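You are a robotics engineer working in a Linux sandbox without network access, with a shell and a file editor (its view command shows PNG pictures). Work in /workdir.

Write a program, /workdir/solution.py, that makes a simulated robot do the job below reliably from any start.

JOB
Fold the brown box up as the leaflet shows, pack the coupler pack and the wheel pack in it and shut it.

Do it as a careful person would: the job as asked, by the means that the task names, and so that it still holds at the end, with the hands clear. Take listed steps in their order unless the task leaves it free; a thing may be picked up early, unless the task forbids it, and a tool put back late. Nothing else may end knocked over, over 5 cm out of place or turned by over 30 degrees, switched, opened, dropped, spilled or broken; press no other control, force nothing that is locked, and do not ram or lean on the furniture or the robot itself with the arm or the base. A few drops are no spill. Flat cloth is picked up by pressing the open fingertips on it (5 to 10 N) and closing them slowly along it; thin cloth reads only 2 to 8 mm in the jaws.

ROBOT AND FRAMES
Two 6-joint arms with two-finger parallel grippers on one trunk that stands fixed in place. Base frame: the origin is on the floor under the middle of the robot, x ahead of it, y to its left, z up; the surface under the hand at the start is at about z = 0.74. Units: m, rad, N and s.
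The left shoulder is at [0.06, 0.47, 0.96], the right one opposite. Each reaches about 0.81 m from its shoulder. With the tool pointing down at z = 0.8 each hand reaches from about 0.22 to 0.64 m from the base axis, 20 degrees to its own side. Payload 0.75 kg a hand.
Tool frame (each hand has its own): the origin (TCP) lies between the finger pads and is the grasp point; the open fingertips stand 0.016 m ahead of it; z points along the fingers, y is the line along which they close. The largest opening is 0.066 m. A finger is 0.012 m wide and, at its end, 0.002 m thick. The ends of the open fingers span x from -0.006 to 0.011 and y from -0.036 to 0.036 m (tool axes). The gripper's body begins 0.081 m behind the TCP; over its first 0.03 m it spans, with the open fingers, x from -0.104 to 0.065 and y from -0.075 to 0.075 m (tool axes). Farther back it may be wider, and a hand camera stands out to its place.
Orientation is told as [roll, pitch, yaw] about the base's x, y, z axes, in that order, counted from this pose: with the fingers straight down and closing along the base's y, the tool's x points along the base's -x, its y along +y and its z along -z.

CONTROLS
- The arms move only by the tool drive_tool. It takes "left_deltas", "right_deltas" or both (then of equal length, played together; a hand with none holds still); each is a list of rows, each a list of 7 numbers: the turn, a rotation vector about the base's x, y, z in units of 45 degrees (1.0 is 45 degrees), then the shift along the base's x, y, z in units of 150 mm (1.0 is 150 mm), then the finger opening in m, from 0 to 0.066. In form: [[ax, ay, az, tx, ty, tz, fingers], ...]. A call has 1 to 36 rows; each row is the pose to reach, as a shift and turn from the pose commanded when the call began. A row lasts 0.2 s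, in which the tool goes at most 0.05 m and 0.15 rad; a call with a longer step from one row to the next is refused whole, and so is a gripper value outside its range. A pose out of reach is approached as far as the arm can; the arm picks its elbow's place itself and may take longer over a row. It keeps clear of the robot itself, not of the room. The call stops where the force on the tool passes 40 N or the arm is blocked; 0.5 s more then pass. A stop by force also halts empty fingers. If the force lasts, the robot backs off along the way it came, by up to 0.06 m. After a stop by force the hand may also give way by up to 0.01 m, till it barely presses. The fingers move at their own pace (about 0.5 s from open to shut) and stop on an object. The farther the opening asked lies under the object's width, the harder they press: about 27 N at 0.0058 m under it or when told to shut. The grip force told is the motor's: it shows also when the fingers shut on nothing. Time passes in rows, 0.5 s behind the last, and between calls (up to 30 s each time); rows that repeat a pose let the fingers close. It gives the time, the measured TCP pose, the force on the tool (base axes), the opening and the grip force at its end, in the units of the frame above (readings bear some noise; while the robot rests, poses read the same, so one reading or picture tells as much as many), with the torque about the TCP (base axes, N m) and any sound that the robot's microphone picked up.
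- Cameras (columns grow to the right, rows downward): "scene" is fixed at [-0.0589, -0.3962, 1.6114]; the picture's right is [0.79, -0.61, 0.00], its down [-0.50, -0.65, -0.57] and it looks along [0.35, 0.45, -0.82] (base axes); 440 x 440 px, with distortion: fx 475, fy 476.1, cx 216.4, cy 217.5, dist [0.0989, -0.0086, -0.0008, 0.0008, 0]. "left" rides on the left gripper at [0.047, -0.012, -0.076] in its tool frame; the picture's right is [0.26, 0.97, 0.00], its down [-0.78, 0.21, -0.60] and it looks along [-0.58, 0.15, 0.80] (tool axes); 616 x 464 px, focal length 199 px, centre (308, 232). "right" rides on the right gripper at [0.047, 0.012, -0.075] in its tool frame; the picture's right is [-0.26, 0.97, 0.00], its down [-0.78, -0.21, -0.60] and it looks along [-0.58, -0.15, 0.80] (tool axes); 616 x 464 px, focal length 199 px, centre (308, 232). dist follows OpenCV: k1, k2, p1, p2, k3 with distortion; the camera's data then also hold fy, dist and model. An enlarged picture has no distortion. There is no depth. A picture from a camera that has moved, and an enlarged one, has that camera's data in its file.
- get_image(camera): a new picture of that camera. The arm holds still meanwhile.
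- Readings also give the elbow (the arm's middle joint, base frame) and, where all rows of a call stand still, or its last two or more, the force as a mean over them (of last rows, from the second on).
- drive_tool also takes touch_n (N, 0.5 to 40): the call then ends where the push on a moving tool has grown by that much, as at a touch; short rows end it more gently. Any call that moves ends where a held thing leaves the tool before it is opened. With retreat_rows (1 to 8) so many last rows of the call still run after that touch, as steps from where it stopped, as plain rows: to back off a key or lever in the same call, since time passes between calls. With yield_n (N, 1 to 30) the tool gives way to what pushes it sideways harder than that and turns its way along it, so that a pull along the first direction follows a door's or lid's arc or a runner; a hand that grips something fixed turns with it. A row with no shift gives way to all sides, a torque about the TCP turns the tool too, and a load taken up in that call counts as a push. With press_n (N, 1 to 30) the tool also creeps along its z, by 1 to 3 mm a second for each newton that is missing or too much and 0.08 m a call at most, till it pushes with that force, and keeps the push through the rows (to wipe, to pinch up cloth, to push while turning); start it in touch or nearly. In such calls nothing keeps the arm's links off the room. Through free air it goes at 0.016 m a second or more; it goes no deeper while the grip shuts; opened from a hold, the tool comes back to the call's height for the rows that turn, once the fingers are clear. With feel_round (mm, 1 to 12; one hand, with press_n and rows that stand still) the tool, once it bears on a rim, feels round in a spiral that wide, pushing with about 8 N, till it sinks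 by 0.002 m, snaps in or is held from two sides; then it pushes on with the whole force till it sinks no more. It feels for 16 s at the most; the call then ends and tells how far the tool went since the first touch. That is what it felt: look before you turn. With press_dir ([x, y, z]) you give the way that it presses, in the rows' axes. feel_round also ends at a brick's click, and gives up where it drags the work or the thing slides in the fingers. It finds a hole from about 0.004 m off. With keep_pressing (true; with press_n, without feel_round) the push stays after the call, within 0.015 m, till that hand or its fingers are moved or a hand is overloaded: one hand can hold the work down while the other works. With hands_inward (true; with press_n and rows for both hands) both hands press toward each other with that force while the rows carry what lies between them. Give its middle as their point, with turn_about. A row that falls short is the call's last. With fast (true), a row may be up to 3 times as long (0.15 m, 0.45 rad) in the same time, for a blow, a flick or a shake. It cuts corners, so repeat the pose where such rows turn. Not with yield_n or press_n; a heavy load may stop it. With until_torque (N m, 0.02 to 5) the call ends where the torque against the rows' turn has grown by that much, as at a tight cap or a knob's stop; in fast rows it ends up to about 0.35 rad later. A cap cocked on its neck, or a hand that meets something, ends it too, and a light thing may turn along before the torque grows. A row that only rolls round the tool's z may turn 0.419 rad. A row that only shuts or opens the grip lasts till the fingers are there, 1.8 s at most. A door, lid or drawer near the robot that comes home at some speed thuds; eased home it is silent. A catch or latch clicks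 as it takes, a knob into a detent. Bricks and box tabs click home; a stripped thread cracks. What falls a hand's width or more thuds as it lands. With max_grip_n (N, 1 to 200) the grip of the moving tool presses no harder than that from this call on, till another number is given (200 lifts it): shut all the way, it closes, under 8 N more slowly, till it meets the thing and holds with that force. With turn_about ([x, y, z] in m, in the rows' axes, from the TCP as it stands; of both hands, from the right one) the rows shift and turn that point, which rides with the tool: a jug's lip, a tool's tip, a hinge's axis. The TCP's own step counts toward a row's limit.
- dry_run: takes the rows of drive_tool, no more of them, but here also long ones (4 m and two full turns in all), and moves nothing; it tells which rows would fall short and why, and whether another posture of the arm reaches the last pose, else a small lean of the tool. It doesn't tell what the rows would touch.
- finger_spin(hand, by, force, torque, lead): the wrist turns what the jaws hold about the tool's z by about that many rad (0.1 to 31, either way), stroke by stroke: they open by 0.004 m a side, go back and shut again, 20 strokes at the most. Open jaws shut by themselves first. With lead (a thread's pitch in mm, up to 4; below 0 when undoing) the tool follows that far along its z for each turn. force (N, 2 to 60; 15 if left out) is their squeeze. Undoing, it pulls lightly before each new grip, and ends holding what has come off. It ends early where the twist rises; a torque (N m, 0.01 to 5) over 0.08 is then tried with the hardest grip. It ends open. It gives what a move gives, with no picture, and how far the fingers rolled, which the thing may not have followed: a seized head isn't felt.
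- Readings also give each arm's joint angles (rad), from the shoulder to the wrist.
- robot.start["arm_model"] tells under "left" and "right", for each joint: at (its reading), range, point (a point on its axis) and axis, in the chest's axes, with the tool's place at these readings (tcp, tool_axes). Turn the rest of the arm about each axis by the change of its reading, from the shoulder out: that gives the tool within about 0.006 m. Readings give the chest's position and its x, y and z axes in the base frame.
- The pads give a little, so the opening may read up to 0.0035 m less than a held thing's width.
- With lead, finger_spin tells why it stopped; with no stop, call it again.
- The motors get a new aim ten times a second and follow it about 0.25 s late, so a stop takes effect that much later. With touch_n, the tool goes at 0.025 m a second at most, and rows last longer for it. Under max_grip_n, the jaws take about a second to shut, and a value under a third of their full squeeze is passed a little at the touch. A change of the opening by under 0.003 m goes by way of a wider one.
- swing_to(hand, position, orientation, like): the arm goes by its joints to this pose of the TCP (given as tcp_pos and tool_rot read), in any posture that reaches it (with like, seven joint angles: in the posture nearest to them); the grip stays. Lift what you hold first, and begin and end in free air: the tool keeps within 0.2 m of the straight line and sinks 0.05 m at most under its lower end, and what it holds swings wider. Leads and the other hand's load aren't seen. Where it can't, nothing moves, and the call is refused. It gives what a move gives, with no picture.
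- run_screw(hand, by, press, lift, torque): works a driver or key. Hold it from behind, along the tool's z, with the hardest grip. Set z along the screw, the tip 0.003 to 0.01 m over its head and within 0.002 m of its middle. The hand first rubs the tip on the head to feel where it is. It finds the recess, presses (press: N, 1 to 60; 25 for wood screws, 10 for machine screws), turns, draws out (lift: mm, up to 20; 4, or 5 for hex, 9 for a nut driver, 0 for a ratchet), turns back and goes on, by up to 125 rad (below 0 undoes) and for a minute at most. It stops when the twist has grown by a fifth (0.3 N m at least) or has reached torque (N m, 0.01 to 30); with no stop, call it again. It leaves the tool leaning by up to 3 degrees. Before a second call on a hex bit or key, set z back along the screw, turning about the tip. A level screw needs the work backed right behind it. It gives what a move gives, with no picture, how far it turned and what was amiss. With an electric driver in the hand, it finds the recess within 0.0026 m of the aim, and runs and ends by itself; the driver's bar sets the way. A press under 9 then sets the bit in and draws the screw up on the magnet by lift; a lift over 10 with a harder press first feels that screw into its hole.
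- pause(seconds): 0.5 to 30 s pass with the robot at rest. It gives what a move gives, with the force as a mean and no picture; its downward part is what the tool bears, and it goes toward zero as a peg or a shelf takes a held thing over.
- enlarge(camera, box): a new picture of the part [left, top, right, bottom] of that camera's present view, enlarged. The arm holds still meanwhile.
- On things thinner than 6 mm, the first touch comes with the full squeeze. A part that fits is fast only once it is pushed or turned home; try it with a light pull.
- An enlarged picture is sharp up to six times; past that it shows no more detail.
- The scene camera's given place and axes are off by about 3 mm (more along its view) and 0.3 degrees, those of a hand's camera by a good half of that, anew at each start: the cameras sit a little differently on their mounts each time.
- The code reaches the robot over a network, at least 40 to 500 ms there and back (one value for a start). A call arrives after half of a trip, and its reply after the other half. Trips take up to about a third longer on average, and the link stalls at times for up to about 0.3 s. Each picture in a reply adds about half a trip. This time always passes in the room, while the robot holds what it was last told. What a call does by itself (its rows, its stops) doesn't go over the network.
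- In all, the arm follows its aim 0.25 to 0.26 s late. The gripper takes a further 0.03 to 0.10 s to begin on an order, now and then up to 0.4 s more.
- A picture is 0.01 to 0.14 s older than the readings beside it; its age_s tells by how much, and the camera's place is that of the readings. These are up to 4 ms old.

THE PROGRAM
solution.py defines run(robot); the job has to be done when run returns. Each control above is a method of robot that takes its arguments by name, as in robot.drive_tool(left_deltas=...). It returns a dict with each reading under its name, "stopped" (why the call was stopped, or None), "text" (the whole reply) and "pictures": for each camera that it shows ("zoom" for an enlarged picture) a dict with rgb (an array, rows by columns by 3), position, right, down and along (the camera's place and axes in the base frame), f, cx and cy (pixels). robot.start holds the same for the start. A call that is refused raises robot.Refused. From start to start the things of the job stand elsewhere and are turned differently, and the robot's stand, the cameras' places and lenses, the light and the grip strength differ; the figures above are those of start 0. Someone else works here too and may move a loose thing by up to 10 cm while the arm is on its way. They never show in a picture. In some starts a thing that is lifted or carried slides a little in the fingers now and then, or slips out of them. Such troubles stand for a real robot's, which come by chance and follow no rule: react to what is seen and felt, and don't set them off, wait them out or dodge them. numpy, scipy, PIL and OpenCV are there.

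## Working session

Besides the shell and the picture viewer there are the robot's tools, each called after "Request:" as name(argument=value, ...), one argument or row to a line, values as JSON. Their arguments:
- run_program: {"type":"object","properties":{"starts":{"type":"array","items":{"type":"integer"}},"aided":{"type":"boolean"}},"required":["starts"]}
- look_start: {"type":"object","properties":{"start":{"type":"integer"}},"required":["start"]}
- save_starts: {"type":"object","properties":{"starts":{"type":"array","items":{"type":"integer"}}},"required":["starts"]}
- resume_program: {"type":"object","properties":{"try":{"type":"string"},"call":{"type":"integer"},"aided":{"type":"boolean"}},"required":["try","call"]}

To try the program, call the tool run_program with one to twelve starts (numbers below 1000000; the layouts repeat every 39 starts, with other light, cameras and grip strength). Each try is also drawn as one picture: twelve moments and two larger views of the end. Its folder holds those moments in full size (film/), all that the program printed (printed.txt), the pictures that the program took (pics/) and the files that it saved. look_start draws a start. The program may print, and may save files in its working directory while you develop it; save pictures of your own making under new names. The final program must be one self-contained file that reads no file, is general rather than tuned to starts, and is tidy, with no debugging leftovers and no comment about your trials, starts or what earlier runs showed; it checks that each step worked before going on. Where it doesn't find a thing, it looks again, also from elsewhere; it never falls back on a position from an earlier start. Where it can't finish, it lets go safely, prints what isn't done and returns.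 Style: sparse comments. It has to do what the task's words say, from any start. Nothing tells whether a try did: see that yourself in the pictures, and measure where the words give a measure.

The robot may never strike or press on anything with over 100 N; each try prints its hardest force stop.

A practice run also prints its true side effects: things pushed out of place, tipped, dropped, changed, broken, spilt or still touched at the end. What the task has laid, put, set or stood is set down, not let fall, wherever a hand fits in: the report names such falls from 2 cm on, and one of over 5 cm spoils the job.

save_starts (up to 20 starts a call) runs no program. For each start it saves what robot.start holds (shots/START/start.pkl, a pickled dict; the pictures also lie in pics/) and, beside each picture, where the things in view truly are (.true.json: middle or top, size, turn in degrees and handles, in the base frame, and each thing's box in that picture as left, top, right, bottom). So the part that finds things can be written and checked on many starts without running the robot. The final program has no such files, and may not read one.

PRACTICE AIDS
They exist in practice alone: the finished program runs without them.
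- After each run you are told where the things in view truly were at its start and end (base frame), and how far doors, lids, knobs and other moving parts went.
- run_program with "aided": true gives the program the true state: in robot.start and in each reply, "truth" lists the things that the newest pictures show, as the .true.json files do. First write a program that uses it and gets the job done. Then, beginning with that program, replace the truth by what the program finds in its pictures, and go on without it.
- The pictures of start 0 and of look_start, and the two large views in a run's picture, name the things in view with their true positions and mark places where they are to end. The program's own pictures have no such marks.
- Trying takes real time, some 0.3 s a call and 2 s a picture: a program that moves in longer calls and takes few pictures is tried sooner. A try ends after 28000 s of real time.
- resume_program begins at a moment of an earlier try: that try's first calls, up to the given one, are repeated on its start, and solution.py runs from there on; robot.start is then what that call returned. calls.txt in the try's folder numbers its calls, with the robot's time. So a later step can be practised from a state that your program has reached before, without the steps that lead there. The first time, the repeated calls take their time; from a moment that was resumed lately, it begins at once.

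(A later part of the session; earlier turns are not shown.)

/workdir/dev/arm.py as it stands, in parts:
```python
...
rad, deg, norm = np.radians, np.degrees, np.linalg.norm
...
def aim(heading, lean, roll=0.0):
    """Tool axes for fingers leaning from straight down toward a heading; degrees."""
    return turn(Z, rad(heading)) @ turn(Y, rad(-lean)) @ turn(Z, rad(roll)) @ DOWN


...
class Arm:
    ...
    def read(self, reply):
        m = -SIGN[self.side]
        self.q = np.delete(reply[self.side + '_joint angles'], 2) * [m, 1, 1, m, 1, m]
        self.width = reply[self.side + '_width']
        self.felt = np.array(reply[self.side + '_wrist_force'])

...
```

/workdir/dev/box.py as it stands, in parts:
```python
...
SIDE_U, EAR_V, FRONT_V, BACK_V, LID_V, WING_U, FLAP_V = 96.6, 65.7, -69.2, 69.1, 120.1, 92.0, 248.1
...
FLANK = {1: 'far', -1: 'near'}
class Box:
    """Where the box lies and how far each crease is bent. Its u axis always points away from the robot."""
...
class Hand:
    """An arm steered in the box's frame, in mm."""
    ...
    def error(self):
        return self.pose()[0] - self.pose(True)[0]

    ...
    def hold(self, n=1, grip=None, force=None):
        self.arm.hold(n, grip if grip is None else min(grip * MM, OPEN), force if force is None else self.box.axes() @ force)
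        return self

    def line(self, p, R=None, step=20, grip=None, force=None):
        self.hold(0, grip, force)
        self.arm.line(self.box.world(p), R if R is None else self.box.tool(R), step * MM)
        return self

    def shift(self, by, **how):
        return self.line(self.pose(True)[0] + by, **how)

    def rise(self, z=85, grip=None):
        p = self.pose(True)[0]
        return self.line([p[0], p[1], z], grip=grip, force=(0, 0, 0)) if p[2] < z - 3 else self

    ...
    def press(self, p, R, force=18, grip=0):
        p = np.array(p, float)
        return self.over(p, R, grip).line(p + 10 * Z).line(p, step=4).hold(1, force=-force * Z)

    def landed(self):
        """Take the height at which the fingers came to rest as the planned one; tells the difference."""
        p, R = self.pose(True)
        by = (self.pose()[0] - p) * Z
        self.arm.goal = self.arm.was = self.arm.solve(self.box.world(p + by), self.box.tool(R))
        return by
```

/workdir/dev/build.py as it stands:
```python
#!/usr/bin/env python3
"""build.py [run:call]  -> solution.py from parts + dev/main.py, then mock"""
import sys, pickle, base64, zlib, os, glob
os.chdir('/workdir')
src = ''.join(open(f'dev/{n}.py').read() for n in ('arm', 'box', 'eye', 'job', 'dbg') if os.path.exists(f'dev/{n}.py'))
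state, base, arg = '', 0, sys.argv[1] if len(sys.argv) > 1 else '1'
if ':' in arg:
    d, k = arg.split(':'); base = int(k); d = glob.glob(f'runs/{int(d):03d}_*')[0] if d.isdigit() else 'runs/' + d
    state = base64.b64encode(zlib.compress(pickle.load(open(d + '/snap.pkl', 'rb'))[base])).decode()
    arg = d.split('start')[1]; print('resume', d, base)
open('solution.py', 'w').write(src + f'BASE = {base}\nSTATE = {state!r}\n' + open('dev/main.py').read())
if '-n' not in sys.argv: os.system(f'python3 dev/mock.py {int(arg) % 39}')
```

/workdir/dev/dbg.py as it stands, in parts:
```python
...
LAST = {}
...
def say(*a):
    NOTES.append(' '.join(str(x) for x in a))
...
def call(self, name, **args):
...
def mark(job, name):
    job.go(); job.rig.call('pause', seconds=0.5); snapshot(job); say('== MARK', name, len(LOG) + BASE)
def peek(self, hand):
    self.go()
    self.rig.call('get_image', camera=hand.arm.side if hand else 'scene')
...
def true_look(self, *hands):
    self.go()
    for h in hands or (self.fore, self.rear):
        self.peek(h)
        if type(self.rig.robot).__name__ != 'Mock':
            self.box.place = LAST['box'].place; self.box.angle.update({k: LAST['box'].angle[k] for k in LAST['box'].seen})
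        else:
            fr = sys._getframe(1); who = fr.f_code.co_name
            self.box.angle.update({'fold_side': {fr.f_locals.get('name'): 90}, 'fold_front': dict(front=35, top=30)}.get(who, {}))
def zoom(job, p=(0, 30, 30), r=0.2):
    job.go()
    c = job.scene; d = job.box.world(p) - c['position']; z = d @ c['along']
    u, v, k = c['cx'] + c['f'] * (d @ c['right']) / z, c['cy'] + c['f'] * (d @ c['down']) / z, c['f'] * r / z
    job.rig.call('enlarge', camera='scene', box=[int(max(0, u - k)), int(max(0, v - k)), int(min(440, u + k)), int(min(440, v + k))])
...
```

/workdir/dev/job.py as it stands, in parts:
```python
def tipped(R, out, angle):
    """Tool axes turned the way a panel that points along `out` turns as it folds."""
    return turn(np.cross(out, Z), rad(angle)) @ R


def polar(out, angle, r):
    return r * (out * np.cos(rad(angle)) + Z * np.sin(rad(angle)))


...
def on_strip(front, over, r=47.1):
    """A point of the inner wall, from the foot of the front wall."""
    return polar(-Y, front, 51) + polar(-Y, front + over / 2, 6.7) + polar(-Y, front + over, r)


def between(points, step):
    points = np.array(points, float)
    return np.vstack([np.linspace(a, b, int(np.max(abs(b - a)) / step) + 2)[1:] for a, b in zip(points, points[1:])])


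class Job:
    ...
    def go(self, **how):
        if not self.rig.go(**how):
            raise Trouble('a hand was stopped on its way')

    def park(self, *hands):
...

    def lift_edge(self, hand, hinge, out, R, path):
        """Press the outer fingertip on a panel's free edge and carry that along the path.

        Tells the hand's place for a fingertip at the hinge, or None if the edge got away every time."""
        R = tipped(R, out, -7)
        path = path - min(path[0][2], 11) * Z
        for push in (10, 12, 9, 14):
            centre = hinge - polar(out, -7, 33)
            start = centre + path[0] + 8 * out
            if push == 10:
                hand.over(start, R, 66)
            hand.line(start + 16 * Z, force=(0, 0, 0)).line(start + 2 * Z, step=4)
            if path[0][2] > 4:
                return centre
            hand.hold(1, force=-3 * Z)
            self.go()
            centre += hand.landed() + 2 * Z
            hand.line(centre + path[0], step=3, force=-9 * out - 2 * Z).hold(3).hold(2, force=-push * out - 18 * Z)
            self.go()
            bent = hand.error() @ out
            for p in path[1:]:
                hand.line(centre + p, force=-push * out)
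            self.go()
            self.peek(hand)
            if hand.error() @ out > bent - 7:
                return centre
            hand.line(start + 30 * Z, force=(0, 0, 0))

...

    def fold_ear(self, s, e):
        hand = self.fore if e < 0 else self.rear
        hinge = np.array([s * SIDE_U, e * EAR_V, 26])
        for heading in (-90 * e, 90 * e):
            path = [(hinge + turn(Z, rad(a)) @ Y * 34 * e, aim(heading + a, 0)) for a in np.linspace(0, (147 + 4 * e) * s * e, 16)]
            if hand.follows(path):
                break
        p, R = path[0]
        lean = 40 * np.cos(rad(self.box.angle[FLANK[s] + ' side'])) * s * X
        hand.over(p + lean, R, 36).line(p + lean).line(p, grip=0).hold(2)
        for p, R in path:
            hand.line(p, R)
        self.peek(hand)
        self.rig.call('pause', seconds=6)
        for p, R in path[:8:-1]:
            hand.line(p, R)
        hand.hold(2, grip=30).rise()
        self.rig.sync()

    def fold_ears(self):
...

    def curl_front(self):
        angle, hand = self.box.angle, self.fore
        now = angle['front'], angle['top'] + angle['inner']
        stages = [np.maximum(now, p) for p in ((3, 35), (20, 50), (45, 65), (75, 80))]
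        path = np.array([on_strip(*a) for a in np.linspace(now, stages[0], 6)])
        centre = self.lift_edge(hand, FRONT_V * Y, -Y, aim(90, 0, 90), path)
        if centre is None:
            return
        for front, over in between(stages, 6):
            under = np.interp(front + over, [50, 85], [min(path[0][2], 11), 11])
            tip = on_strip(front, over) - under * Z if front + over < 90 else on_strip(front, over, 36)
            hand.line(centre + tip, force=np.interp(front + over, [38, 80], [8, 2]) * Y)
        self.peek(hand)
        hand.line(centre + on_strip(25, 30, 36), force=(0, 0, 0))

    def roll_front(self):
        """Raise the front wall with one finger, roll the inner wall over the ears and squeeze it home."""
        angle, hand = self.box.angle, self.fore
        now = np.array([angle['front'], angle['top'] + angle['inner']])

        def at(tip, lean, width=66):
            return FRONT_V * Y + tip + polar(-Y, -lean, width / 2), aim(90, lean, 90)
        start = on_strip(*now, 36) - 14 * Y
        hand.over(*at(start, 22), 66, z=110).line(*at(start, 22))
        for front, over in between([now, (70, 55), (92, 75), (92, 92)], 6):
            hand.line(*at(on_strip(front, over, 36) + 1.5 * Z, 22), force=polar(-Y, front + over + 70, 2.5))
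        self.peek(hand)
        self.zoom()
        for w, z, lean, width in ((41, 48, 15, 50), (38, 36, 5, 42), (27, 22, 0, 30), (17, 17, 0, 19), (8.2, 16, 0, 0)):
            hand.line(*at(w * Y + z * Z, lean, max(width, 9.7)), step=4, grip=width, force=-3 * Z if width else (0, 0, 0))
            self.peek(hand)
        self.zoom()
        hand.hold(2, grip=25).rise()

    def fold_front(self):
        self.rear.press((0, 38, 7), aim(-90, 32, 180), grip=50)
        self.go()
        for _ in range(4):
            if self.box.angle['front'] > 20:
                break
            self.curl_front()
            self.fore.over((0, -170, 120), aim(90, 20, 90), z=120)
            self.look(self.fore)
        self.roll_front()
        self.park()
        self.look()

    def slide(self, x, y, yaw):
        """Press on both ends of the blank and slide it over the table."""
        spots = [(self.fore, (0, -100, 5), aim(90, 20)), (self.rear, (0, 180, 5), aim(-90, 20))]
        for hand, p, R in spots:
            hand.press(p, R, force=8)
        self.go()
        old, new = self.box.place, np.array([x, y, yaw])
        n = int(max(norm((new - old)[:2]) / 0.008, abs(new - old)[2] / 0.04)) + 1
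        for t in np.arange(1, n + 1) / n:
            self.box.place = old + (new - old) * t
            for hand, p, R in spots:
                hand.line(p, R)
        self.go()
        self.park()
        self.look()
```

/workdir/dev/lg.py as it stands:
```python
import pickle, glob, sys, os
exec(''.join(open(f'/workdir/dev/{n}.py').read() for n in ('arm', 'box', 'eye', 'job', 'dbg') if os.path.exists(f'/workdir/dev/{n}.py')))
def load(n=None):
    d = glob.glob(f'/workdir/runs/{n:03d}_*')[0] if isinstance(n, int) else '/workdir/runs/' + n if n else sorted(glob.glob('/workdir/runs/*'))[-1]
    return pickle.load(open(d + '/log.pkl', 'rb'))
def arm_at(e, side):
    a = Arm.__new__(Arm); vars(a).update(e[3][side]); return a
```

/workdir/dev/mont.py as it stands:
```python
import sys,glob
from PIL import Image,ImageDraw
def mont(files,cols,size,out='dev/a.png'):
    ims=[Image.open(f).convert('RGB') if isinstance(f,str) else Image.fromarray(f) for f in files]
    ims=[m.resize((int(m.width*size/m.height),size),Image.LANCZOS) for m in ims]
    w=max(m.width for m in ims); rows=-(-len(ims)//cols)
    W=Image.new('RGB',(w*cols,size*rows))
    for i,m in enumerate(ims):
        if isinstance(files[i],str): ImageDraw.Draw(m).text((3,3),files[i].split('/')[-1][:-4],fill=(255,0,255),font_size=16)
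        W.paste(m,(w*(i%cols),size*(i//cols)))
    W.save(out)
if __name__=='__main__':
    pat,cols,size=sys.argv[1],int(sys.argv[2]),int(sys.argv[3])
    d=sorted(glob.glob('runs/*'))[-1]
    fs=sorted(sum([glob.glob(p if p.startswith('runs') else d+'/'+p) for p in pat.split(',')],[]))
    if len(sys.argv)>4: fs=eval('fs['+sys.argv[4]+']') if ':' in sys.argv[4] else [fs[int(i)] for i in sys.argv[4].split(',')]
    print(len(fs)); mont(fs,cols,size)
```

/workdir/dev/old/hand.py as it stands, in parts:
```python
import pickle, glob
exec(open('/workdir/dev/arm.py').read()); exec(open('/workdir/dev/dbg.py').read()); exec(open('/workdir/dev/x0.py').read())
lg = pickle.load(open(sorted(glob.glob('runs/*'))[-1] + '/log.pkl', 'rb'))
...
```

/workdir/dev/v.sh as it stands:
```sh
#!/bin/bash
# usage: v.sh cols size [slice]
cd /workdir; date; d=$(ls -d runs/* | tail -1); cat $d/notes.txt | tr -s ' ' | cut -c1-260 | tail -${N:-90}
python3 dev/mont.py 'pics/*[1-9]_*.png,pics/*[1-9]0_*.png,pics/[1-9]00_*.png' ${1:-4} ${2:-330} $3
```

```bash
cd /workdir && python3 - <<'E'
s=open('dev/job.py').read()
a=s.index('    def lift_edge('); b=s.index('    def fold_ear(')
s=s[:a]+'''    def raise_side(self, s, push):
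        """Press one fingertip on a side's free edge, carry it up and bend the side well past upright."""
        out, hand, angle = s * X, self.fore, self.box.angle[FLANK[s] + ' side']
        R = tipped(aim(90, 12 + 10 * s), out, -7)
        centre = np.array([s * SIDE_U, -25, 0]) - polar(out, -7, 33)
        under = np.clip(50 * np.sin(rad(angle)), 0, 11)

        def tip(a):
            return centre + (polar(out, a, 50.2) - np.interp(a, [50, 85], [under, 11]) * Z if a < 90 else polar(out, a, 39))
        start = tip(angle) + 8 * out
        hand.over(start, R, 66).line(start + 14 * Z).line(start + 2 * Z, step=4)
        if under < 10:
            hand.hold(1, force=-3 * Z)
            self.go()
            centre += hand.landed() + 2 * Z
            hand.line(tip(angle), step=3, force=-8 * out - 2 * Z).hold(3).hold(2, force=-8 * out - 14 * Z)
            self.go()
            bent = hand.error() @ out
            for angle in np.linspace(angle, 30, 16)[1:]:
                hand.line(tip(angle), force=-push * out)
            self.go()
            self.peek(hand)
            if hand.error() @ out < bent - 8:
                return
        for a in np.linspace(angle, 152, 15)[1:]:
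            hand.line(tip(a), force=polar(out, a + 90, 1 + a / 45) - np.interp(a, [30, 80], [push * (under < 10), 0]) * out)
        hand.hold(1, force=polar(out, 235, 9))
        self.peek(hand)
        self.rig.call('pause', seconds=10)
        hand.line(tip(110), force=(0, 0, 0)).line(tip(70))

    def fold_side(self, s):
        for push in (7, 7, 8.5, 6, 8.5, 7):
            if self.box.angle[FLANK[s] + ' side'] > 80:
                return
            self.rear.press((-s * 45, 42, 7), aim(-90, 30, 180), 20, grip=40)
            self.go()
            self.raise_side(s, push)
            self.park(self.fore)
            self.park(self.rear)
            self.look()

'''+s[b:]
a=s.index('    def curl_front('); b=s.index('    def roll_front(')
s=s[:a]+'''    def rock(self, e, by):
        """Hold the box by a side and tip it over its front or back crease, so that the wall there stays raised."""
        hand, other = (self.fore, self.rear) if e < 0 else (self.rear, self.fore)
        other.over((0, -e * 330, 200), aim(90 * e, 20))
        hinge, R = e * BACK_V * Y, aim(-90 * e, 3)
        p = np.array([-SIDE_U, e * 22, 10])
        hand.over(p, R, 30).line(p)
        self.go()
        hand.hold(2, grip=0)
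        path = [(hinge + tipped(p - hinge, -e * Y, a), tipped(R, -e * Y, a)) for a in np.linspace(0, by, 10)]
        for pose in path:
            hand.line(*pose)
        self.peek(hand)
        self.zoom()
        for pose in path[::-1]:
            hand.line(*pose)
        self.go()
        hand.hold(2, grip=30).rise()

'''+s[b:]
a=s.index('    def fold_front('); b=s.index('    def slide(')
s=s[:a]+'''    def fold_front(self):
        self.rear.press((0, 38, 7), aim(-90, 32, 180), grip=20)
        self.go()
        self.roll_front()
        self.park()
        self.look()

'''+s[b:]
s=s.replace('''        start = on_strip(*now, 36) - 14 * Y
        hand.over(*at(start, 22), 66, z=110).line(*at(start, 22))
        for front, over in between([now, (70, 55), (92, 75), (92, 92)], 6):
            hand.line(*at(on_strip(front, over, 36) + 1.5 * Z, 22), force=polar(-Y, front + over + 70, 2.5))
''','''
        def behind(front, over):
            tip = on_strip(front, over) - polar(-Y, max(front + over, 90), 12)
            return tip, np.interp(tip[2], [10, 90], [0, 22])
        tip, lean = behind(*now)
        hand.over(*at(tip - 20 * Y, lean), 66, z=110).line(*at(tip - 20 * Y, lean))
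        for front, over in between([now, np.maximum(now, (50, 15)), np.maximum(now, (80, 50)), (92, 75), (92, 92)], 6):
            hand.line(*at(*behind(front, over)), force=polar(-Y, max(front + over + 70, 170), 2.5))
''')
open('dev/job.py','w').write(s)
s=open('dev/dbg.py').read()
s=s.replace("'fold_front': dict(front=35, top=30)","'main': dict(front=15)")
open('dev/dbg.py','w').write(s)
E
cat > dev/main.py <<'E'
Job.look = true_look
def main(job):
    job.fold_side(-1); mark(job, 'side')
    job.slide(0.378, 0, 0)
    job.fold_side(1)
    mark(job, 'sides')
    assert min(job.box.angle['far side'], job.box.angle['near side']) > 70
    job.fold_ears()
    mark(job, 'ears')
    job.rock(-1, 45); job.park(); job.look()
    mark(job, 'rocked')
    assert job.box.angle['front'] > 8
    job.fold_front()
    mark(job, 'front')
E
dev/build.py 29:9
```

```text
fold_side/raise_side:413 hands -6@13/15
fold_side/raise_side:399 leaf55 -7@20/22
fold_side/raise_side:402 leaf55 -5@0/8
Traceback run:611 main:630 | assert min(job.box.angle['far side'], job.box.angle['near side']) > 70 | AssertionError() [-0.49, 0.22, 2.0, -0.7, 0.77, 1.52] [0.69, 0.32, 1.83, 0.6, 0.71, -1.32]

resume runs/029_start1 9
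```

```bash
cd /workdir && sed -i "s/fr.f_locals.get('name')/FLANK[fr.f_locals.get('s', 1)] + ' side'/" dev/dbg.py && sed -i 's/aim(90, lean, 90)/aim(90, lean, -90)/' dev/job.py && dev/build.py 29:9
```

```text
fold_side/raise_side:413 hands -6@13/15
fold_side/raise_side:399 leaf55 -7@20/22
fold_side/raise_side:402 leaf55 -5@0/8
fold_front/roll_front:495 hands -6@3/4
fold_front/roll_front:495 hands -4@0/2
mock ok, 241 s
resume runs/029_start1 9
```

Request:
resume_program(
  try="029_start1",
  call=9,
  aided=true,
)

```text
start 1: the program ran to its end; ended at 316 s after 106 calls; force stops 0; side effects: none; picture: runs/034_start1/film.png
truly, at the start (base frame, m): brown box middle [0.357, -0.009, 0.741], turned -8.0 degrees; coupler pack middle [0.313, 0.369, 0.748], turned 94.0 degrees; brown box inside top [0.357, -0.008, 0.743], turned -8.0 degrees; wheel pack middle [0.481, -0.398, 0.748], turned 45.0 degrees; brown box inner wall middle [0.337, -0.16, 0.741], turned to -0.0 degrees (shut 90.0, open 0.0); brown box right front ear middle [0.465, -0.12, 0.741], turned to -0.0 degrees (shut 90.0, open 0.0); brown box wall top middle [0.34, -0.132, 0.741], turned to -0.0 degrees (shut 90.0, open 0.0); brown box front wall middle [0.344, -0.103, 0.741], turned to -0.0 degrees (shut 90.0, open 0.0); brown box back wall middle [0.37, 0.084, 0.741], turned to -0.0 degrees (shut 90.0, open 0.0); brown box lid middle [0.382, 0.173, 0.741], turned to -0.0 degrees (shut 90.0, open 0.0); brown box right side middle [0.478, -0.026, 0.741], turned to 0.0 degrees (shut 90.0, open 0.0); brown box left back ear middle [0.249, 0.1, 0.741], turned to 0.0 degrees (shut 90.0, open 0.0); brown box left lid wing middle [0.272, 0.191, 0.741], turned to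 0.0 degrees (shut 90.0, open 0.0); brown box left front ear middle [0.223, -0.087, 0.741], turned to -0.0 degrees (shut 90.0, open 0.0); brown box lid flap middle [0.393, 0.257, 0.741], turned to 0.0 degrees (shut 90.0, open 0.0); brown box left side middle [0.236, 0.007, 0.741], turned to 0.0 degrees (shut 90.0, open 0.0)
truly, at the end (base frame, m): brown box middle [0.372, -0.013, 0.741], turned -5.0 degrees; coupler pack middle [0.313, 0.369, 0.748], turned 94.0 degrees; brown box inside top [0.372, -0.011, 0.743], turned -5.0 degrees; wheel pack middle [0.481, -0.398, 0.748], turned 45.0 degrees; brown box inner wall middle [0.364, -0.095, 0.804], turned to 33.7 degrees (shut 90.0, open 0.0); brown box wall top middle [0.363, -0.114, 0.784], turned to 53.0 degrees (shut 90.0, open 0.0); brown box front wall middle [0.364, -0.098, 0.761], turned to 50.1 degrees (shut 90.0, open 0.0); brown box left front ear middle [0.299, -0.074, 0.767], turned to 86.9 degrees (shut 90.0, open 0.0); brown box right front ear middle [0.433, -0.087, 0.768], turned to 86.3 degrees (shut 90.0, open 0.0); brown box lid middle [0.389, 0.17, 0.742], turned to -0.3 degrees (shut 90.0, open 0.0); brown box lid flap middle [0.396, 0.255, 0.742], turned to 0.2 degrees (shut 90.0, open 0.0); brown box left lid wing middle [0.278, 0.184, 0.742], turned to 0.3 degrees (shut 90.0, open 0.0); brown box back wall middle [0.381, 0.081, 0.742], turned to 0.2 degrees (shut 90.0, open 0.0); brown box right lid wing middle [0.5, 0.163, 0.742], turned to 0.3 degrees (shut 90.0, open 0.0); brown box left side middle [0.276, -0.004, 0.767], turned to 89.7 degrees (shut 90.0, open 0.0); brown box right side middle [0.469, -0.022, 0.767], turned to 88.9 degrees (shut 90.0, open 0.0)
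truly, parts that move: brown box inner wall turns from 90 (shut) to 0 (open) degrees: -0 at the start, -0 to 70.3 on the way, 33.7 at the end; brown box right front ear turns from 90 (shut) to 0 (open) degrees: -0 at the start, -40.2 to 143.3 on the way, 86.3 at the end; brown box wall top turns from 90 (shut) to 0 (open) degrees: -0 at the start, -0.3 to 98.4 on the way, 53 at the end; brown box front wall turns from 90 (shut) to 0 (open) degrees: -0 at the start, -0.9 to 90.6 on the way, 50.1 at the end; brown box back wall turns from 90 (shut) to 0 (open) degrees: -0 at the start, -1.6 to 3.5 on the way, 0.2 at the end; brown box lid turns from 90 (shut) to 0 (open) degrees: -0 at the start, -0.3 to 1.2 on the way, -0.3 at the end; brown box right side turns from 90 (shut) to 0 (open) degrees: 0 at the start, 0 to 149.8 on the way, 88.9 at the end; brown box left back ear turns from 90 (shut) to 0 (open) degrees: 0 at the start, -44.7 to 151 on the way, 88.8 at the end
```

```bash
cd /workdir && N=200 dev/v.sh 4 250 3: | grep -v "pic . [-0-9. ]*$" | grep -v "^[0-9]* t[0-9]* l: e[^r]*w66.0/0 r:.*w6[56]"
```

```text
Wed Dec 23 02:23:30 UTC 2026
11 t24 r: e -2,0,-0 F -1,2,11 w65.6/0
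12 t27 r: e 2,-0,-0 F -9,-4,18 w66.0/1
13 t30 r: e 14,0,5 F 0,1,-5 w65.6/0
 14 pic r 400 -0 -1.5 ns=2
15 t33 r: e -0,-0,-0 F 7,6,-2 w65.6/0
16 t40 l: e 1,-1,-1 F 8,-5,-4 w66.0/0
20 t52 r: e -2,2,0 F 2,4,11 w65.5/0
21 t54 r: e 2,-0,0 F -9,-6,16 w66.0/1
22 t58 r: e 0,0,-3 F -10,-2,-7 w66.0/1
 23 pic r 399 3 -1.5 ns=24
24 t62 r: e -0,3,6 F -14,-14,16 w66.0/1
 25 pic r 400 3 -1.5 ns=144 nfe=-18 nbe=-18
27 t75 r: e 1,-0,-1 F 8,6,-3 w65.6/0
28 t83 l: e -0,-0,1 F 8,-5,-4 w66.0/0
 29 pic r 397 5 -1.5 ns=89 nfe=-21 nbe=-21
== MARK side 31
32 t86 l: e -1,-1,0 F 1,-0,16 w0.0/23 r: e -1,2,1 F 3,3,10 w0.0/24
33 t88 l: e 3,2,0 F 9,-3,2 w0.0/23 r: e -0,-1,1 F 8,6,-0 w0.0/23
38 t103 r: e -0,-0,-1 F -14,-10,5 w65.6/0
39 t105 r: e -4,-7,0 F 16,4,3 w66.0/1
40 t108 r: e -17,6,-0 F 13,12,-5 w66.0/0
 41 pic r 377 -3 -2.9 fs=4
42 t112 r: e -1,1,-0 F 6,6,-2 w66.0/0
43 t119 l: e 0,-0,-1 F 7,-4,-4 w66.0/0
47 t132 r: e -1,-1,-1 F -12,-8,5 w65.6/0
48 t134 r: e -3,-8,1 F 17,5,4 w66.0/0
49 t138 r: e -3,-7,1 F 19,6,-5 w66.0/0
 50 pic r 373 -3 -4.7 fs=30
51 t141 r: e 1,0,9 F 8,2,14 w66.0/0
 52 pic r 373 -3 -4.7 fs=142 ffe=-13 fbe=-13
54 t156 r: e -1,1,-0 F 7,6,-3 w66.0/0
55 t163 l: e 0,1,-1 F 7,-6,-2 w66.0/0
 56 pic r 372 -2 -4.8 fs=88 ffe=-17
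== MARK sides 58
59 t167 l: e 1,0,1 F -4,3,29 w65.5/0
61 t178 r: e 2,2,10 F -10,-10,5 w1.9/30
 62 pic r 373 -2 -4.8 fs=90 ffe=143 fbe=-17 back=-1
65 t200 l: e 2,1,1 F -4,2,28 w65.5/0 r: e 5,4,7 F -2,-5,2 w1.9/29
 66 pic r 373 -2 -4.7 fs=87 ffe=84 nfe=142
 70 pic r 372 -1 -4.7 nfe=84
72 t218 r: e -1,-1,1 F -2,-2,22 w65.6/0
74 t229 l: e 2,-3,10 F -12,13,7 w1.9/30
 75 pic l 374 -1 -5.1 fs=91 fbe=151 back=0
79 t253 l: e 5,0,7 F -6,17,11 w2.0/30 r: e -1,-1,1 F -4,-2,24 w65.6/0
 80 pic l 374 -1 -5.2 fs=89 ns=92 fbe=89 nbe=151
 84 pic r 372 -4 -5.2 fs=88 nbe=89
== MARK ears 86
87 t273 l: e 2,1,1 F -1,-0,-5 w66.0/0 r: e -1,1,1 F 1,0,2 w29.9/0
88 t277 r: e -1,4,2 F 0,3,5 w1.9/30
 89 pic r 367 -22 -4.0 t40 ns=89 front=35 top=4 inner=2 back=-1
 90 pic s 367 -22 -4.0 t40 
91 t279 r: e 1,3,5 F -4,-9,5 w1.9/30
 93 pic r 372 -2 -5.6 fs=90 front=13 top=1
== MARK rocked 95
98 t301 r: e 2,2,5 F -5,-7,5 w65.8/0
 99 pic r 372 -2 -5.3 fs=87 ffe=94 nfe=92 front=91 top=73 inner=13 back=0
101 t303 r: e 1,-2,1 F 1,1,7 w50.0/1
 102 pic r 372 -2 -5.4 fs=89 ffe=92 front=86 top=88
103 t304 r: e 2,0,8 F -5,-9,8 w41.8/0
 104 pic r 372 -2 -5.3 ffe=89 nfe=89 front=84 top=90 inner=23
105 t305 r: e 1,5,8 F -4,-5,6 w30.4/2
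 106 pic r 373 -2 -5.3 front=90 top=98 inner=38
107 t306 r: e 1,4,10 F 4,8,10 w18.5/30
 108 pic r 373 -1 -5.3 top=97 inner=62
109 t307 r: e 1,7,10 F 8,14,-1 w17.3/30
 110 pic r 373 -2 -5.3 front=89 top=91 inner=70
 113 pic r 372 -13 -5.2 ffe=86 nfe=87 front=50 top=53 inner=34
== MARK front 115
35
```

```bash
cd /workdir && python3 dev/mont.py 'pics/*[1-9]_*.png,pics/*[1-9]0_*.png' 2 520 30,31; python3 - <<'E'
import sys; sys.path.insert(0,'dev')
from lg import *
L=load(34)
for e in L[-8:]:
    if e[0]=='get_image':
        for t in e[2]['truth']:
            if 'inner' in t['name'] or 'front wall' in t['name']: print({k:v for k,v in t.items() if k not in('box',)})
        break
E
```

```text
2
{'name': 'brown box inner wall', 'centre': [0.368, -0.054, 0.768], 'handles': [[0.368, -0.048, 0.752]], 'moves': 'turns', 'axis': [-1.0, 0.09, 0.0], 'pivot': [0.367, -0.064, 0.792], 'now': 61.5, 'shut_open': [90.0, 0.0]}
{'name': 'brown box front wall', 'centre': [0.366, -0.07, 0.767], 'moves': 'turns', 'axis': [-1.0, 0.09, 0.0], 'pivot': [0.366, -0.07, 0.741], 'now': 89.6, 'shut_open': [90.0, 0.0]}
```

View /workdir/dev/a.png

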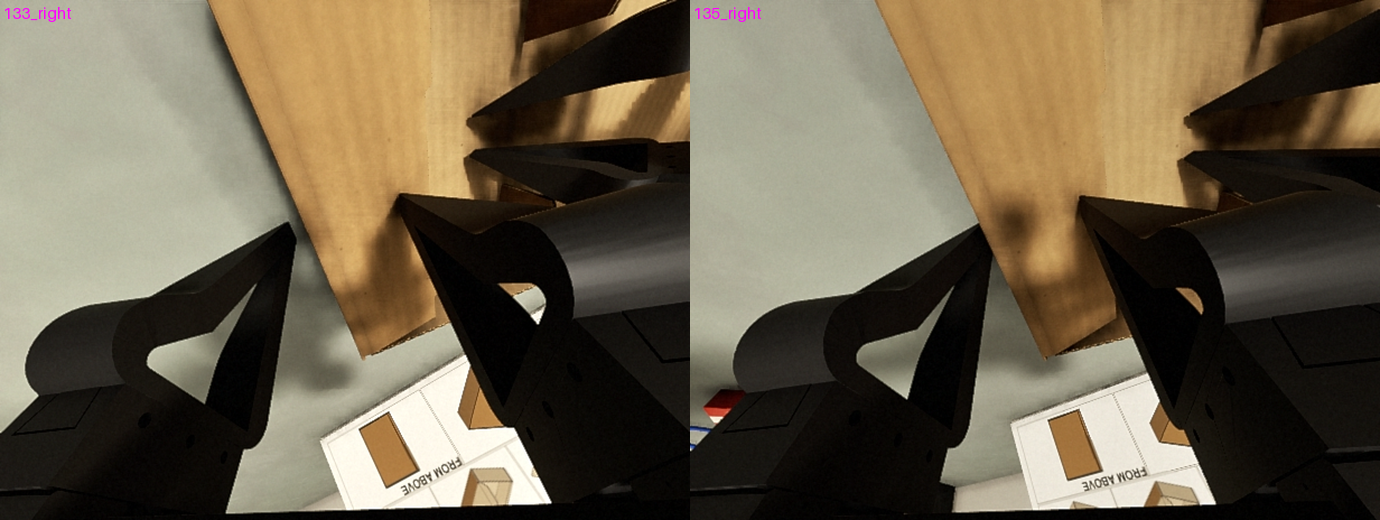

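```bash
cd /workdir && python3 dev/mont.py 'pics/*[1-9]_*.png,pics/*[1-9]0_*.png' 1 700 35,; python3 - <<'E' 2>&1 | tail -8
import sys; sys.path.insert(0,'dev')
from lg import *
import mont, glob
mont.mont(sorted(glob.glob('runs/034_start1/pics/14[0-4]_right.png'))[-1:],1,640)
L=load(34)
box=Box(.373,-.002,rad(-5.3),1)
for e in L[-18:-4]:
    if e[0]=='drive_tool':
        a=arm_at(e,'right'); p,R=Hand(a,box).pose(); print(p+R[:,1]*a.width*500,p-R[:,1]*a.width*500, deg(np.arcsin(R[1,2])).round(1), e[2]['right_torque'])
E
```

```text
[  0.7 -26.1  58. ] [  0.3 -90.3  43.7] 12.6 [0.25, -0.05, -0.01]
[  0.  -30.   49.6] [ -0.4 -78.2  36.3] 15.4 [-0.02, 0.08, 0.03]
[  1.1 -31.   44.3] [  0.9 -72.6  40. ] 6.0 [0.24, -0.03, 0.01]
[ -1.1 -37.3  29.9] [ -1.2 -67.7  29.3] 1.1 [0.33, -0.05, -0.01]
[ -0.5 -48.9  27.2] [ -0.5 -67.4  26.8] 1.0 [-0.01, 0.35, 0.01]
[ -1.2 -50.8  26.5] [ -1.1 -68.1  26. ] 1.7 [0.06, 0.14, -0.02]Traceback (most recent call last):
  File "/workdir/dev/mont.py", line 16, in <module>
    if len(sys.argv)>4: fs=eval('fs['+sys.argv[4]+']') if ':' in sys.argv[4] else [fs[int(i)] for i in sys.argv[4].split(',')]
                                                                                      ~~~^^^
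ValueError: invalid literal for int() with base 10: ''
```

View /workdir/dev/a.png

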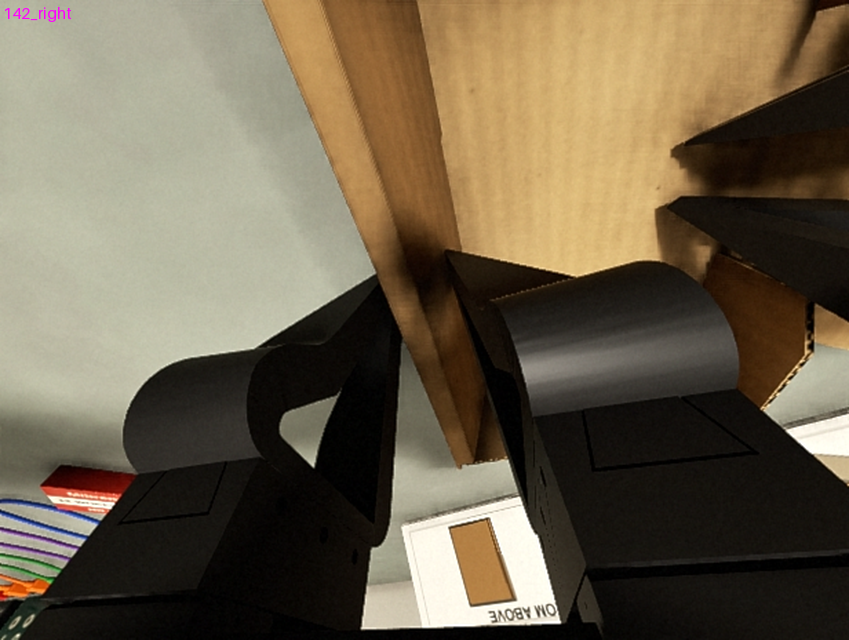

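```bash
cd /workdir && python3 - <<'E'
s=open('dev/job.py').read()
a=s.index('        for w, z, lean, width in'); b=s.index('    def fold_front(')
s=s[:a]+'''        for w, z, lean, width, push in ((42, 48, 15, 48, 3), (39, 36, 5, 41, 6), (30, 17, 3, 31, 9)):
            hand.line(*at(w * Y + z * Z, lean, width), step=4, grip=width, force=-push * Z)
            self.peek(hand)
        for _ in range(3):
            high = hand.pose()[0][2] - 16
            if high > 1.5:
                hand.shift(-high * Z)
                self.peek(hand)
        hand.shift(-10 * Y, grip=0, force=-3 * Z).hold(2)
        self.peek(hand)
        self.zoom()
        hand.hold(2, grip=8)
        self.peek(hand)
        hand.hold(2, grip=25, force=(0, 0, 0))
        self.peek(hand)

'''+s[b:]
open('dev/job.py','w').write(s)
E
cat > dev/main.py <<'E'
Job.look = true_look
def main(job):
    job.fold_front()
    mark(job, 'front')
    job.zoom()
E
dev/build.py 34:95
```

```text
fold_front/roll_front:495 hands -4@4/5
mock ok, 33 s
resume runs/034_start1 95
```

Request:
resume_program(
  try="034_start1",
  call=95,
  aided=true,
)

```text
start 1: the program ran to its end; ended at 318 s after 23 calls; force stops 0; side effects: none; picture: runs/035_start1/film.png
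truly, at the start (base frame, m): brown box middle [0.357, -0.009, 0.741], turned -8.0 degrees; coupler pack middle [0.313, 0.369, 0.748], turned 94.0 degrees; brown box inside top [0.357, -0.008, 0.743], turned -8.0 degrees; wheel pack middle [0.481, -0.398, 0.748], turned 45.0 degrees; brown box inner wall middle [0.337, -0.16, 0.741], turned to -0.0 degrees (shut 90.0, open 0.0); brown box right front ear middle [0.465, -0.12, 0.741], turned to -0.0 degrees (shut 90.0, open 0.0); brown box wall top middle [0.34, -0.132, 0.741], turned to -0.0 degrees (shut 90.0, open 0.0); brown box front wall middle [0.344, -0.103, 0.741], turned to -0.0 degrees (shut 90.0, open 0.0); brown box back wall middle [0.37, 0.084, 0.741], turned to -0.0 degrees (shut 90.0, open 0.0); brown box lid middle [0.382, 0.173, 0.741], turned to -0.0 degrees (shut 90.0, open 0.0); brown box right side middle [0.478, -0.026, 0.741], turned to 0.0 degrees (shut 90.0, open 0.0); brown box left back ear middle [0.249, 0.1, 0.741], turned to 0.0 degrees (shut 90.0, open 0.0); brown box left lid wing middle [0.272, 0.191, 0.741], turned to 0.0 degrees (shut 90.0, open 0.0); brown box left front ear middle [0.223, -0.087, 0.741], turned to -0.0 degrees (shut 90.0, open 0.0); brown box lid flap middle [0.393, 0.257, 0.741], turned to 0.0 degrees (shut 90.0, open 0.0); brown box left side middle [0.236, 0.007, 0.741], turned to 0.0 degrees (shut 90.0, open 0.0)
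truly, at the end (base frame, m): brown box middle [0.371, 0.0, 0.741], turned -5.0 degrees; coupler pack middle [0.313, 0.369, 0.748], turned 94.0 degrees; brown box inside top [0.371, 0.002, 0.743], turned -5.0 degrees; wheel pack middle [0.481, -0.398, 0.748], turned 45.0 degrees; brown box inner wall middle [0.357, -0.148, 0.763], turned to 0.1 degrees (shut 90.0, open 0.0); brown box wall top middle [0.359, -0.122, 0.752], turned to 10.8 degrees (shut 90.0, open 0.0); brown box front wall middle [0.362, -0.094, 0.746], turned to 10.9 degrees (shut 90.0, open 0.0); brown box lid middle [0.388, 0.183, 0.742], turned to -0.0 degrees (shut 90.0, open 0.0); brown box right front ear middle [0.432, -0.075, 0.768], turned to 83.4 degrees (shut 90.0, open 0.0); brown box left front ear middle [0.297, -0.062, 0.768], turned to 84.0 degrees (shut 90.0, open 0.0); brown box lid flap middle [0.396, 0.268, 0.742], turned to 0.2 degrees (shut 90.0, open 0.0); brown box back wall middle [0.38, 0.094, 0.742], turned to 0.0 degrees (shut 90.0, open 0.0); brown box right lid wing middle [0.499, 0.176, 0.742], turned to 0.3 degrees (shut 90.0, open 0.0); brown box left lid wing middle [0.278, 0.197, 0.742], turned to 0.3 degrees (shut 90.0, open 0.0); brown box right back ear middle [0.446, 0.059, 0.768], turned to 89.2 degrees (shut 90.0, open 0.0); brown box left back ear middle [0.309, 0.072, 0.768], turned to 88.8 degrees (shut 90.0, open 0.0)
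truly, parts that move: brown box inner wall turns from 90 (shut) to 0 (open) degrees: -0 at the start, -0 to 1.8 on the way, 0.1 at the end; brown box right front ear turns from 90 (shut) to 0 (open) degrees: -0 at the start, -40.2 to 143.3 on the way, 83.4 at the end; brown box wall top turns from 90 (shut) to 0 (open) degrees: -0 at the start, -0.3 to 10.8 on the way, 10.8 at the end; brown box front wall turns from 90 (shut) to 0 (open) degrees: -0 at the start, -0.9 to 35.2 on the way, 10.9 at the end; brown box back wall turns from 90 (shut) to 0 (open) degrees: -0 at the start, -1.6 to 3.5 on the way, 0 at the end; brown box lid turns from 90 (shut) to 0 (open) degrees: -0 at the start, -0.3 to 1.2 on the way, -0 at the end; brown box right side turns from 90 (shut) to 0 (open) degrees: 0 at the start, 0 to 149.8 on the way, 88 at the end; brown box left back ear turns from 90 (shut) to 0 (open) degrees: 0 at the start, -44.7 to 151 on the way, 88.8 at the end
```

```bash
cd /workdir && cat > dev/w.sh <<'E'
#!/bin/bash
N=300 /workdir/dev/v.sh "$@" | grep -v "pic . [-0-9. ]*$" | grep -v "^[0-9]* t[0-9]*\( [lr]: e -\?[0-3],-\?[0-3],-\?[0-3] F [-0-9]*,[-0-9]*,-[0-9] w6[56]../0\)*$"
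E
chmod +x dev/w.sh; dev/w.sh 3 330 -6:
```

```text
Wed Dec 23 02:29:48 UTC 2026
98 t301 r: e -1,0,0 F -6,-9,1 w66.0/0
 99 pic r 372 -2 -5.3 fs=88 front=11 top=11 inner=0 back=0
101 t303 r: e -3,-3,-3 F -0,0,3 w47.9/0
103 t304 r: e -3,-3,-5 F -6,-9,2 w41.0/0
105 t305 r: e -5,-6,-8 F -5,-8,3 w30.9/0
107 t307 r: e -1,-3,-2 F 7,10,-4 w0.0/24
110 t308 r: e -1,-2,-1 F 7,9,-5 w8.0/0
112 t309 r: e -1,-2,2 F 5,7,-5 w25.0/0
== MARK front 117
6
```

```bash
cd /workdir && python3 - <<'E'
s=open('dev/job.py').read()
s=s.replace('''            tip = on_strip(front, over) - polar(-Y, max(front + over, 90), 12)
            return tip, np.interp(tip[2], [10, 90], [0, 22])
''','''            tip = on_strip(front, over, 36) - np.interp(front + over, [30, 90], [13, 0]) * Z
            return np.maximum(tip, [0, -200, 4]), np.interp(front + over, [50, 130], [0, 22])
''').replace('tip - 20 * Y','tip - 32 * Y')
open('dev/job.py','w').write(s)
E
dev/build.py 34:95
```

```text
fold_front/roll_front:495 hands -4@4/5
mock ok, 33 s
resume runs/034_start1 95
```

Request:
resume_program(
  try="034_start1",
  call=95,
  aided=true,
)

```text
start 1: the program ran to its end; ended at 319 s after 23 calls; force stops 0; side effects: none; picture: runs/036_start1/film.png
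truly, at the start (base frame, m): brown box middle [0.357, -0.009, 0.741], turned -8.0 degrees; coupler pack middle [0.313, 0.369, 0.748], turned 94.0 degrees; brown box inside top [0.357, -0.008, 0.743], turned -8.0 degrees; wheel pack middle [0.481, -0.398, 0.748], turned 45.0 degrees; brown box inner wall middle [0.337, -0.16, 0.741], turned to -0.0 degrees (shut 90.0, open 0.0); brown box right front ear middle [0.465, -0.12, 0.741], turned to -0.0 degrees (shut 90.0, open 0.0); brown box wall top middle [0.34, -0.132, 0.741], turned to -0.0 degrees (shut 90.0, open 0.0); brown box front wall middle [0.344, -0.103, 0.741], turned to -0.0 degrees (shut 90.0, open 0.0); brown box back wall middle [0.37, 0.084, 0.741], turned to -0.0 degrees (shut 90.0, open 0.0); brown box lid middle [0.382, 0.173, 0.741], turned to -0.0 degrees (shut 90.0, open 0.0); brown box right side middle [0.478, -0.026, 0.741], turned to 0.0 degrees (shut 90.0, open 0.0); brown box left back ear middle [0.249, 0.1, 0.741], turned to 0.0 degrees (shut 90.0, open 0.0); brown box left lid wing middle [0.272, 0.191, 0.741], turned to 0.0 degrees (shut 90.0, open 0.0); brown box left front ear middle [0.223, -0.087, 0.741], turned to -0.0 degrees (shut 90.0, open 0.0); brown box lid flap middle [0.393, 0.257, 0.741], turned to 0.0 degrees (shut 90.0, open 0.0); brown box left side middle [0.236, 0.007, 0.741], turned to 0.0 degrees (shut 90.0, open 0.0)
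truly, at the end (base frame, m): brown box middle [0.37, -0.001, 0.741], turned -6.0 degrees; coupler pack middle [0.313, 0.369, 0.748], turned 94.0 degrees; brown box inside top [0.37, 0.001, 0.743], turned -6.0 degrees; wheel pack middle [0.481, -0.398, 0.748], turned 45.0 degrees; brown box wall top middle [0.364, -0.066, 0.794], turned to 69.7 degrees (shut 90.0, open 0.0); brown box front wall middle [0.364, -0.07, 0.767], turned to 89.8 degrees (shut 90.0, open 0.0); brown box inner wall middle [0.364, -0.062, 0.77], turned to 108.4 degrees (shut 90.0, open 0.0); brown box lid middle [0.388, 0.183, 0.742], turned to -0.1 degrees (shut 90.0, open 0.0); brown box lid flap middle [0.397, 0.267, 0.742], turned to 0.2 degrees (shut 90.0, open 0.0); brown box back wall middle [0.38, 0.094, 0.742], turned to 0.1 degrees (shut 90.0, open 0.0); brown box right lid wing middle [0.499, 0.175, 0.742], turned to 0.3 degrees (shut 90.0, open 0.0); brown box left lid wing middle [0.278, 0.196, 0.742], turned to 0.3 degrees (shut 90.0, open 0.0); brown box left back ear middle [0.309, 0.072, 0.767], turned to 88.7 degrees (shut 90.0, open 0.0); brown box right back ear middle [0.444, 0.058, 0.767], turned to 89.1 degrees (shut 90.0, open 0.0); brown box right side middle [0.466, -0.01, 0.767], turned to 89.9 degrees (shut 90.0, open 0.0); brown box left side middle [0.274, 0.009, 0.767], turned to 90.0 degrees (shut 90.0, open 0.0)
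truly, parts that move: brown box inner wall turns from 90 (shut) to 0 (open) degrees: -0 at the start, -0 to 109.3 on the way, 108.4 at the end; brown box right front ear turns from 90 (shut) to 0 (open) degrees: -0 at the start, -0 to 92.7 on the way, 89.6 at the end; brown box wall top turns from 90 (shut) to 0 (open) degrees: -0 at the start, -0 to 97.4 on the way, 69.7 at the end; brown box front wall turns from 90 (shut) to 0 (open) degrees: -0 at the start, -0 to 90.6 on the way, 89.8 at the end; brown box back wall turns from 90 (shut) to 0 (open) degrees: -0 at the start, -0.1 to 0.4 on the way, 0.1 at the end; brown box lid turns from 90 (shut) to 0 (open) degrees: -0 at the start, -0.3 to 0.1 on the way, -0.1 at the end; brown box right side turns from 90 (shut) to 0 (open) degrees: 0 at the start, 0 to 90 on the way, 89.9 at the end; brown box left back ear turns from 90 (shut) to 0 (open) degrees: 0 at the start, 0 to 88.8 on the way, 88.7 at the end
```

```bash
cd /workdir && dev/w.sh 3 330 -6:
```

```text
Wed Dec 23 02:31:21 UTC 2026
98 t301 r: e 3,2,6 F -1,-5,6 w65.6/0
 99 pic r 374 -1 -4.9 fs=86 ns=87 ffe=93 nfe=92 front=91 top=53 inner=35 back=0
101 t302 r: e 2,-0,4 F -5,-6,6 w47.9/1
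 102 pic r 374 -1 -5.0 ffe=90 nfe=89 front=87 top=65 inner=36
103 t303 r: e 2,-2,2 F -3,-6,5 w41.3/1
 104 pic r 374 -1 -5.0 fs=89 ns=89 top=85 inner=38
105 t306 r: e -3,-1,-2 F -3,-3,6 w31.6/1
 106 pic r 374 -1 -4.9 front=89 top=97 inner=58
107 t307 r: e -4,2,-0 F 6,13,-6 w9.5/30
 108 pic r 373 -2 -5.4 top=70 inner=108
110 t309 r: e -5,1,-0 F 0,5,-9 w9.2/8
 111 pic r 372 -3 -5.5 front=90
112 t310 r: e -1,-2,1 F 2,1,-5 w25.2/0
 115 pic r 370 -1 -5.6 ns=91
== MARK front 117
6
```

```bash
cd /workdir && python3 - <<'E' 2>&1 | tail -22
import sys; sys.path.insert(0,'dev')
from lg import *
import mont, glob
f=sorted(glob.glob('runs/036_start1/pics/*.png'))
mont.mont([f[-4],f[-2],f[-1]],3,400)
L=load(36)
for e in L[9:20]:
    if e[0]=='drive_tool': print([l for l in e[2]['text'].split('\n') if not l.startswith(('left_','right_','chest'))], [k for k in e[2] if not k.startswith(('left_','right_','chest'))])
    if e[0]=='get_image': print([(t['name'][10:],t['now']) for t in e[2]['truth'] if 'wall' in t['name']])
E
```

```text
['clock: 305.6', "right joints allow a turn about the tool's z of: [2.094, -4.014]"] ['stopped', 'text', 'clock', "right joints allow a turn about the tool's z of", 'truth', 'pictures']
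[('inner wall', 57.9), ('front wall', 88.7), ('wall top', 97.4), ('back wall', 0.3)]
['clock: 306.9', "right joints allow a turn about the tool's z of: [2.094, -4.014]"] ['stopped', 'text', 'clock', "right joints allow a turn about the tool's z of", 'truth', 'pictures']
[('inner wall', 108.5), ('front wall', 89.8), ('wall top', 69.7), ('back wall', 0.3)]
['clock: 308.7', "right joints allow a turn about the tool's z of: [2.094, -4.014]"] ['stopped', 'text', 'clock', "right joints allow a turn about the tool's z of", 'truth', 'pictures']
[('inner wall', 109.3), ('front wall', 89.9), ('wall top', 70.8), ('back wall', 0.4)]
['clock: 309.8', "right joints allow a turn about the tool's z of: [2.094, -4.014]"] ['stopped', 'text', 'clock', "right joints allow a turn about the tool's z of", 'truth', 'pictures']
[('front wall', 89.8), ('inner wall', 108.5), ('wall top', 69.7), ('back wall', 0.3)]
['clock: 317.2', "left joints allow a turn about the tool's z of: [1.396, -4.538]", "right joints allow a turn about the tool's z of: [4.189, -1.745]"] ['stopped', 'text', 'clock', "left joints allow a turn about the tool's z of", "right joints allow a turn about the tool's z of", 'truth', 'pictures']
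[('wall top', 69.7), ('front wall', 89.8), ('inner wall', 108.4), ('back wall', 0.1)]
```

View /workdir/dev/a.png

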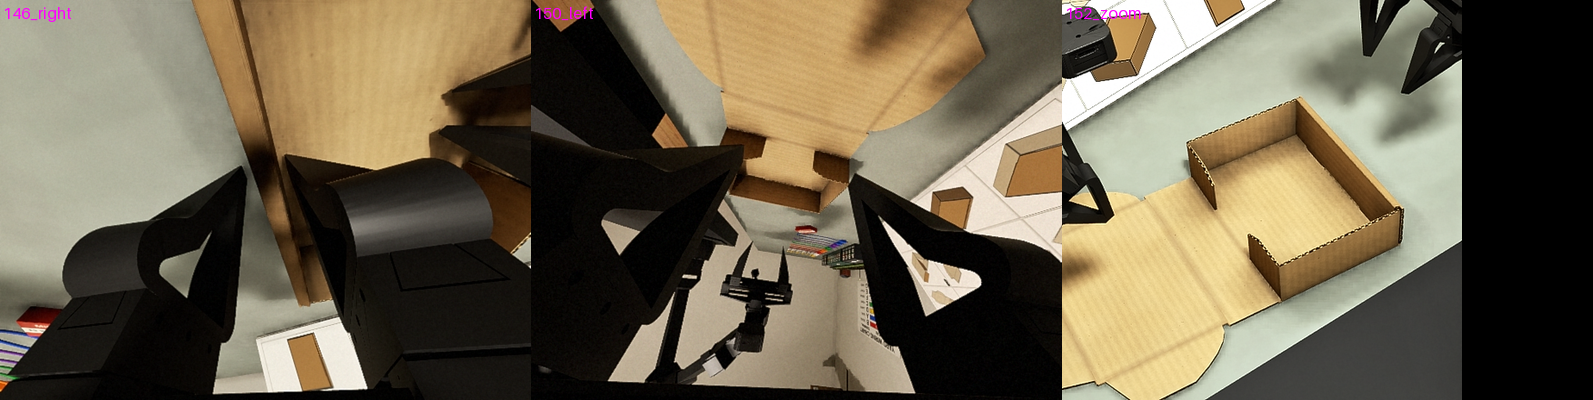

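```bash
cd /workdir && cat > dev/main.py <<'E'
Job.look = true_look
def main(job):
    h = job.fore; R = aim(90, 0, -90); p = np.array([0, FRONT_V + 3.3, 0])
    def show():
        job.peek(h); say('  A', [LAST['box'].angle[k] for k in ('front', 'top', 'inner')] if 'box' in LAST else '')
    h.over(p, R, 26).line(p + 6 * Z); job.go()
    h.hold(3, grip=0); show()
    h.hold(2, grip=26); show()
    mark(job, 'deep')
    h.press(p + 56 * Z, aim(90, 0), force=22, grip=50); show()
    h.rise(); show()
    job.park(); job.look()
    mark(job, 'front')
    job.rear.over((0, 30, 60), aim(-90, 45), 66); job.peek(job.rear)
E
dev/build.py 36:117
```

```text
mock ok, 19 s
resume runs/036_start1 117
```

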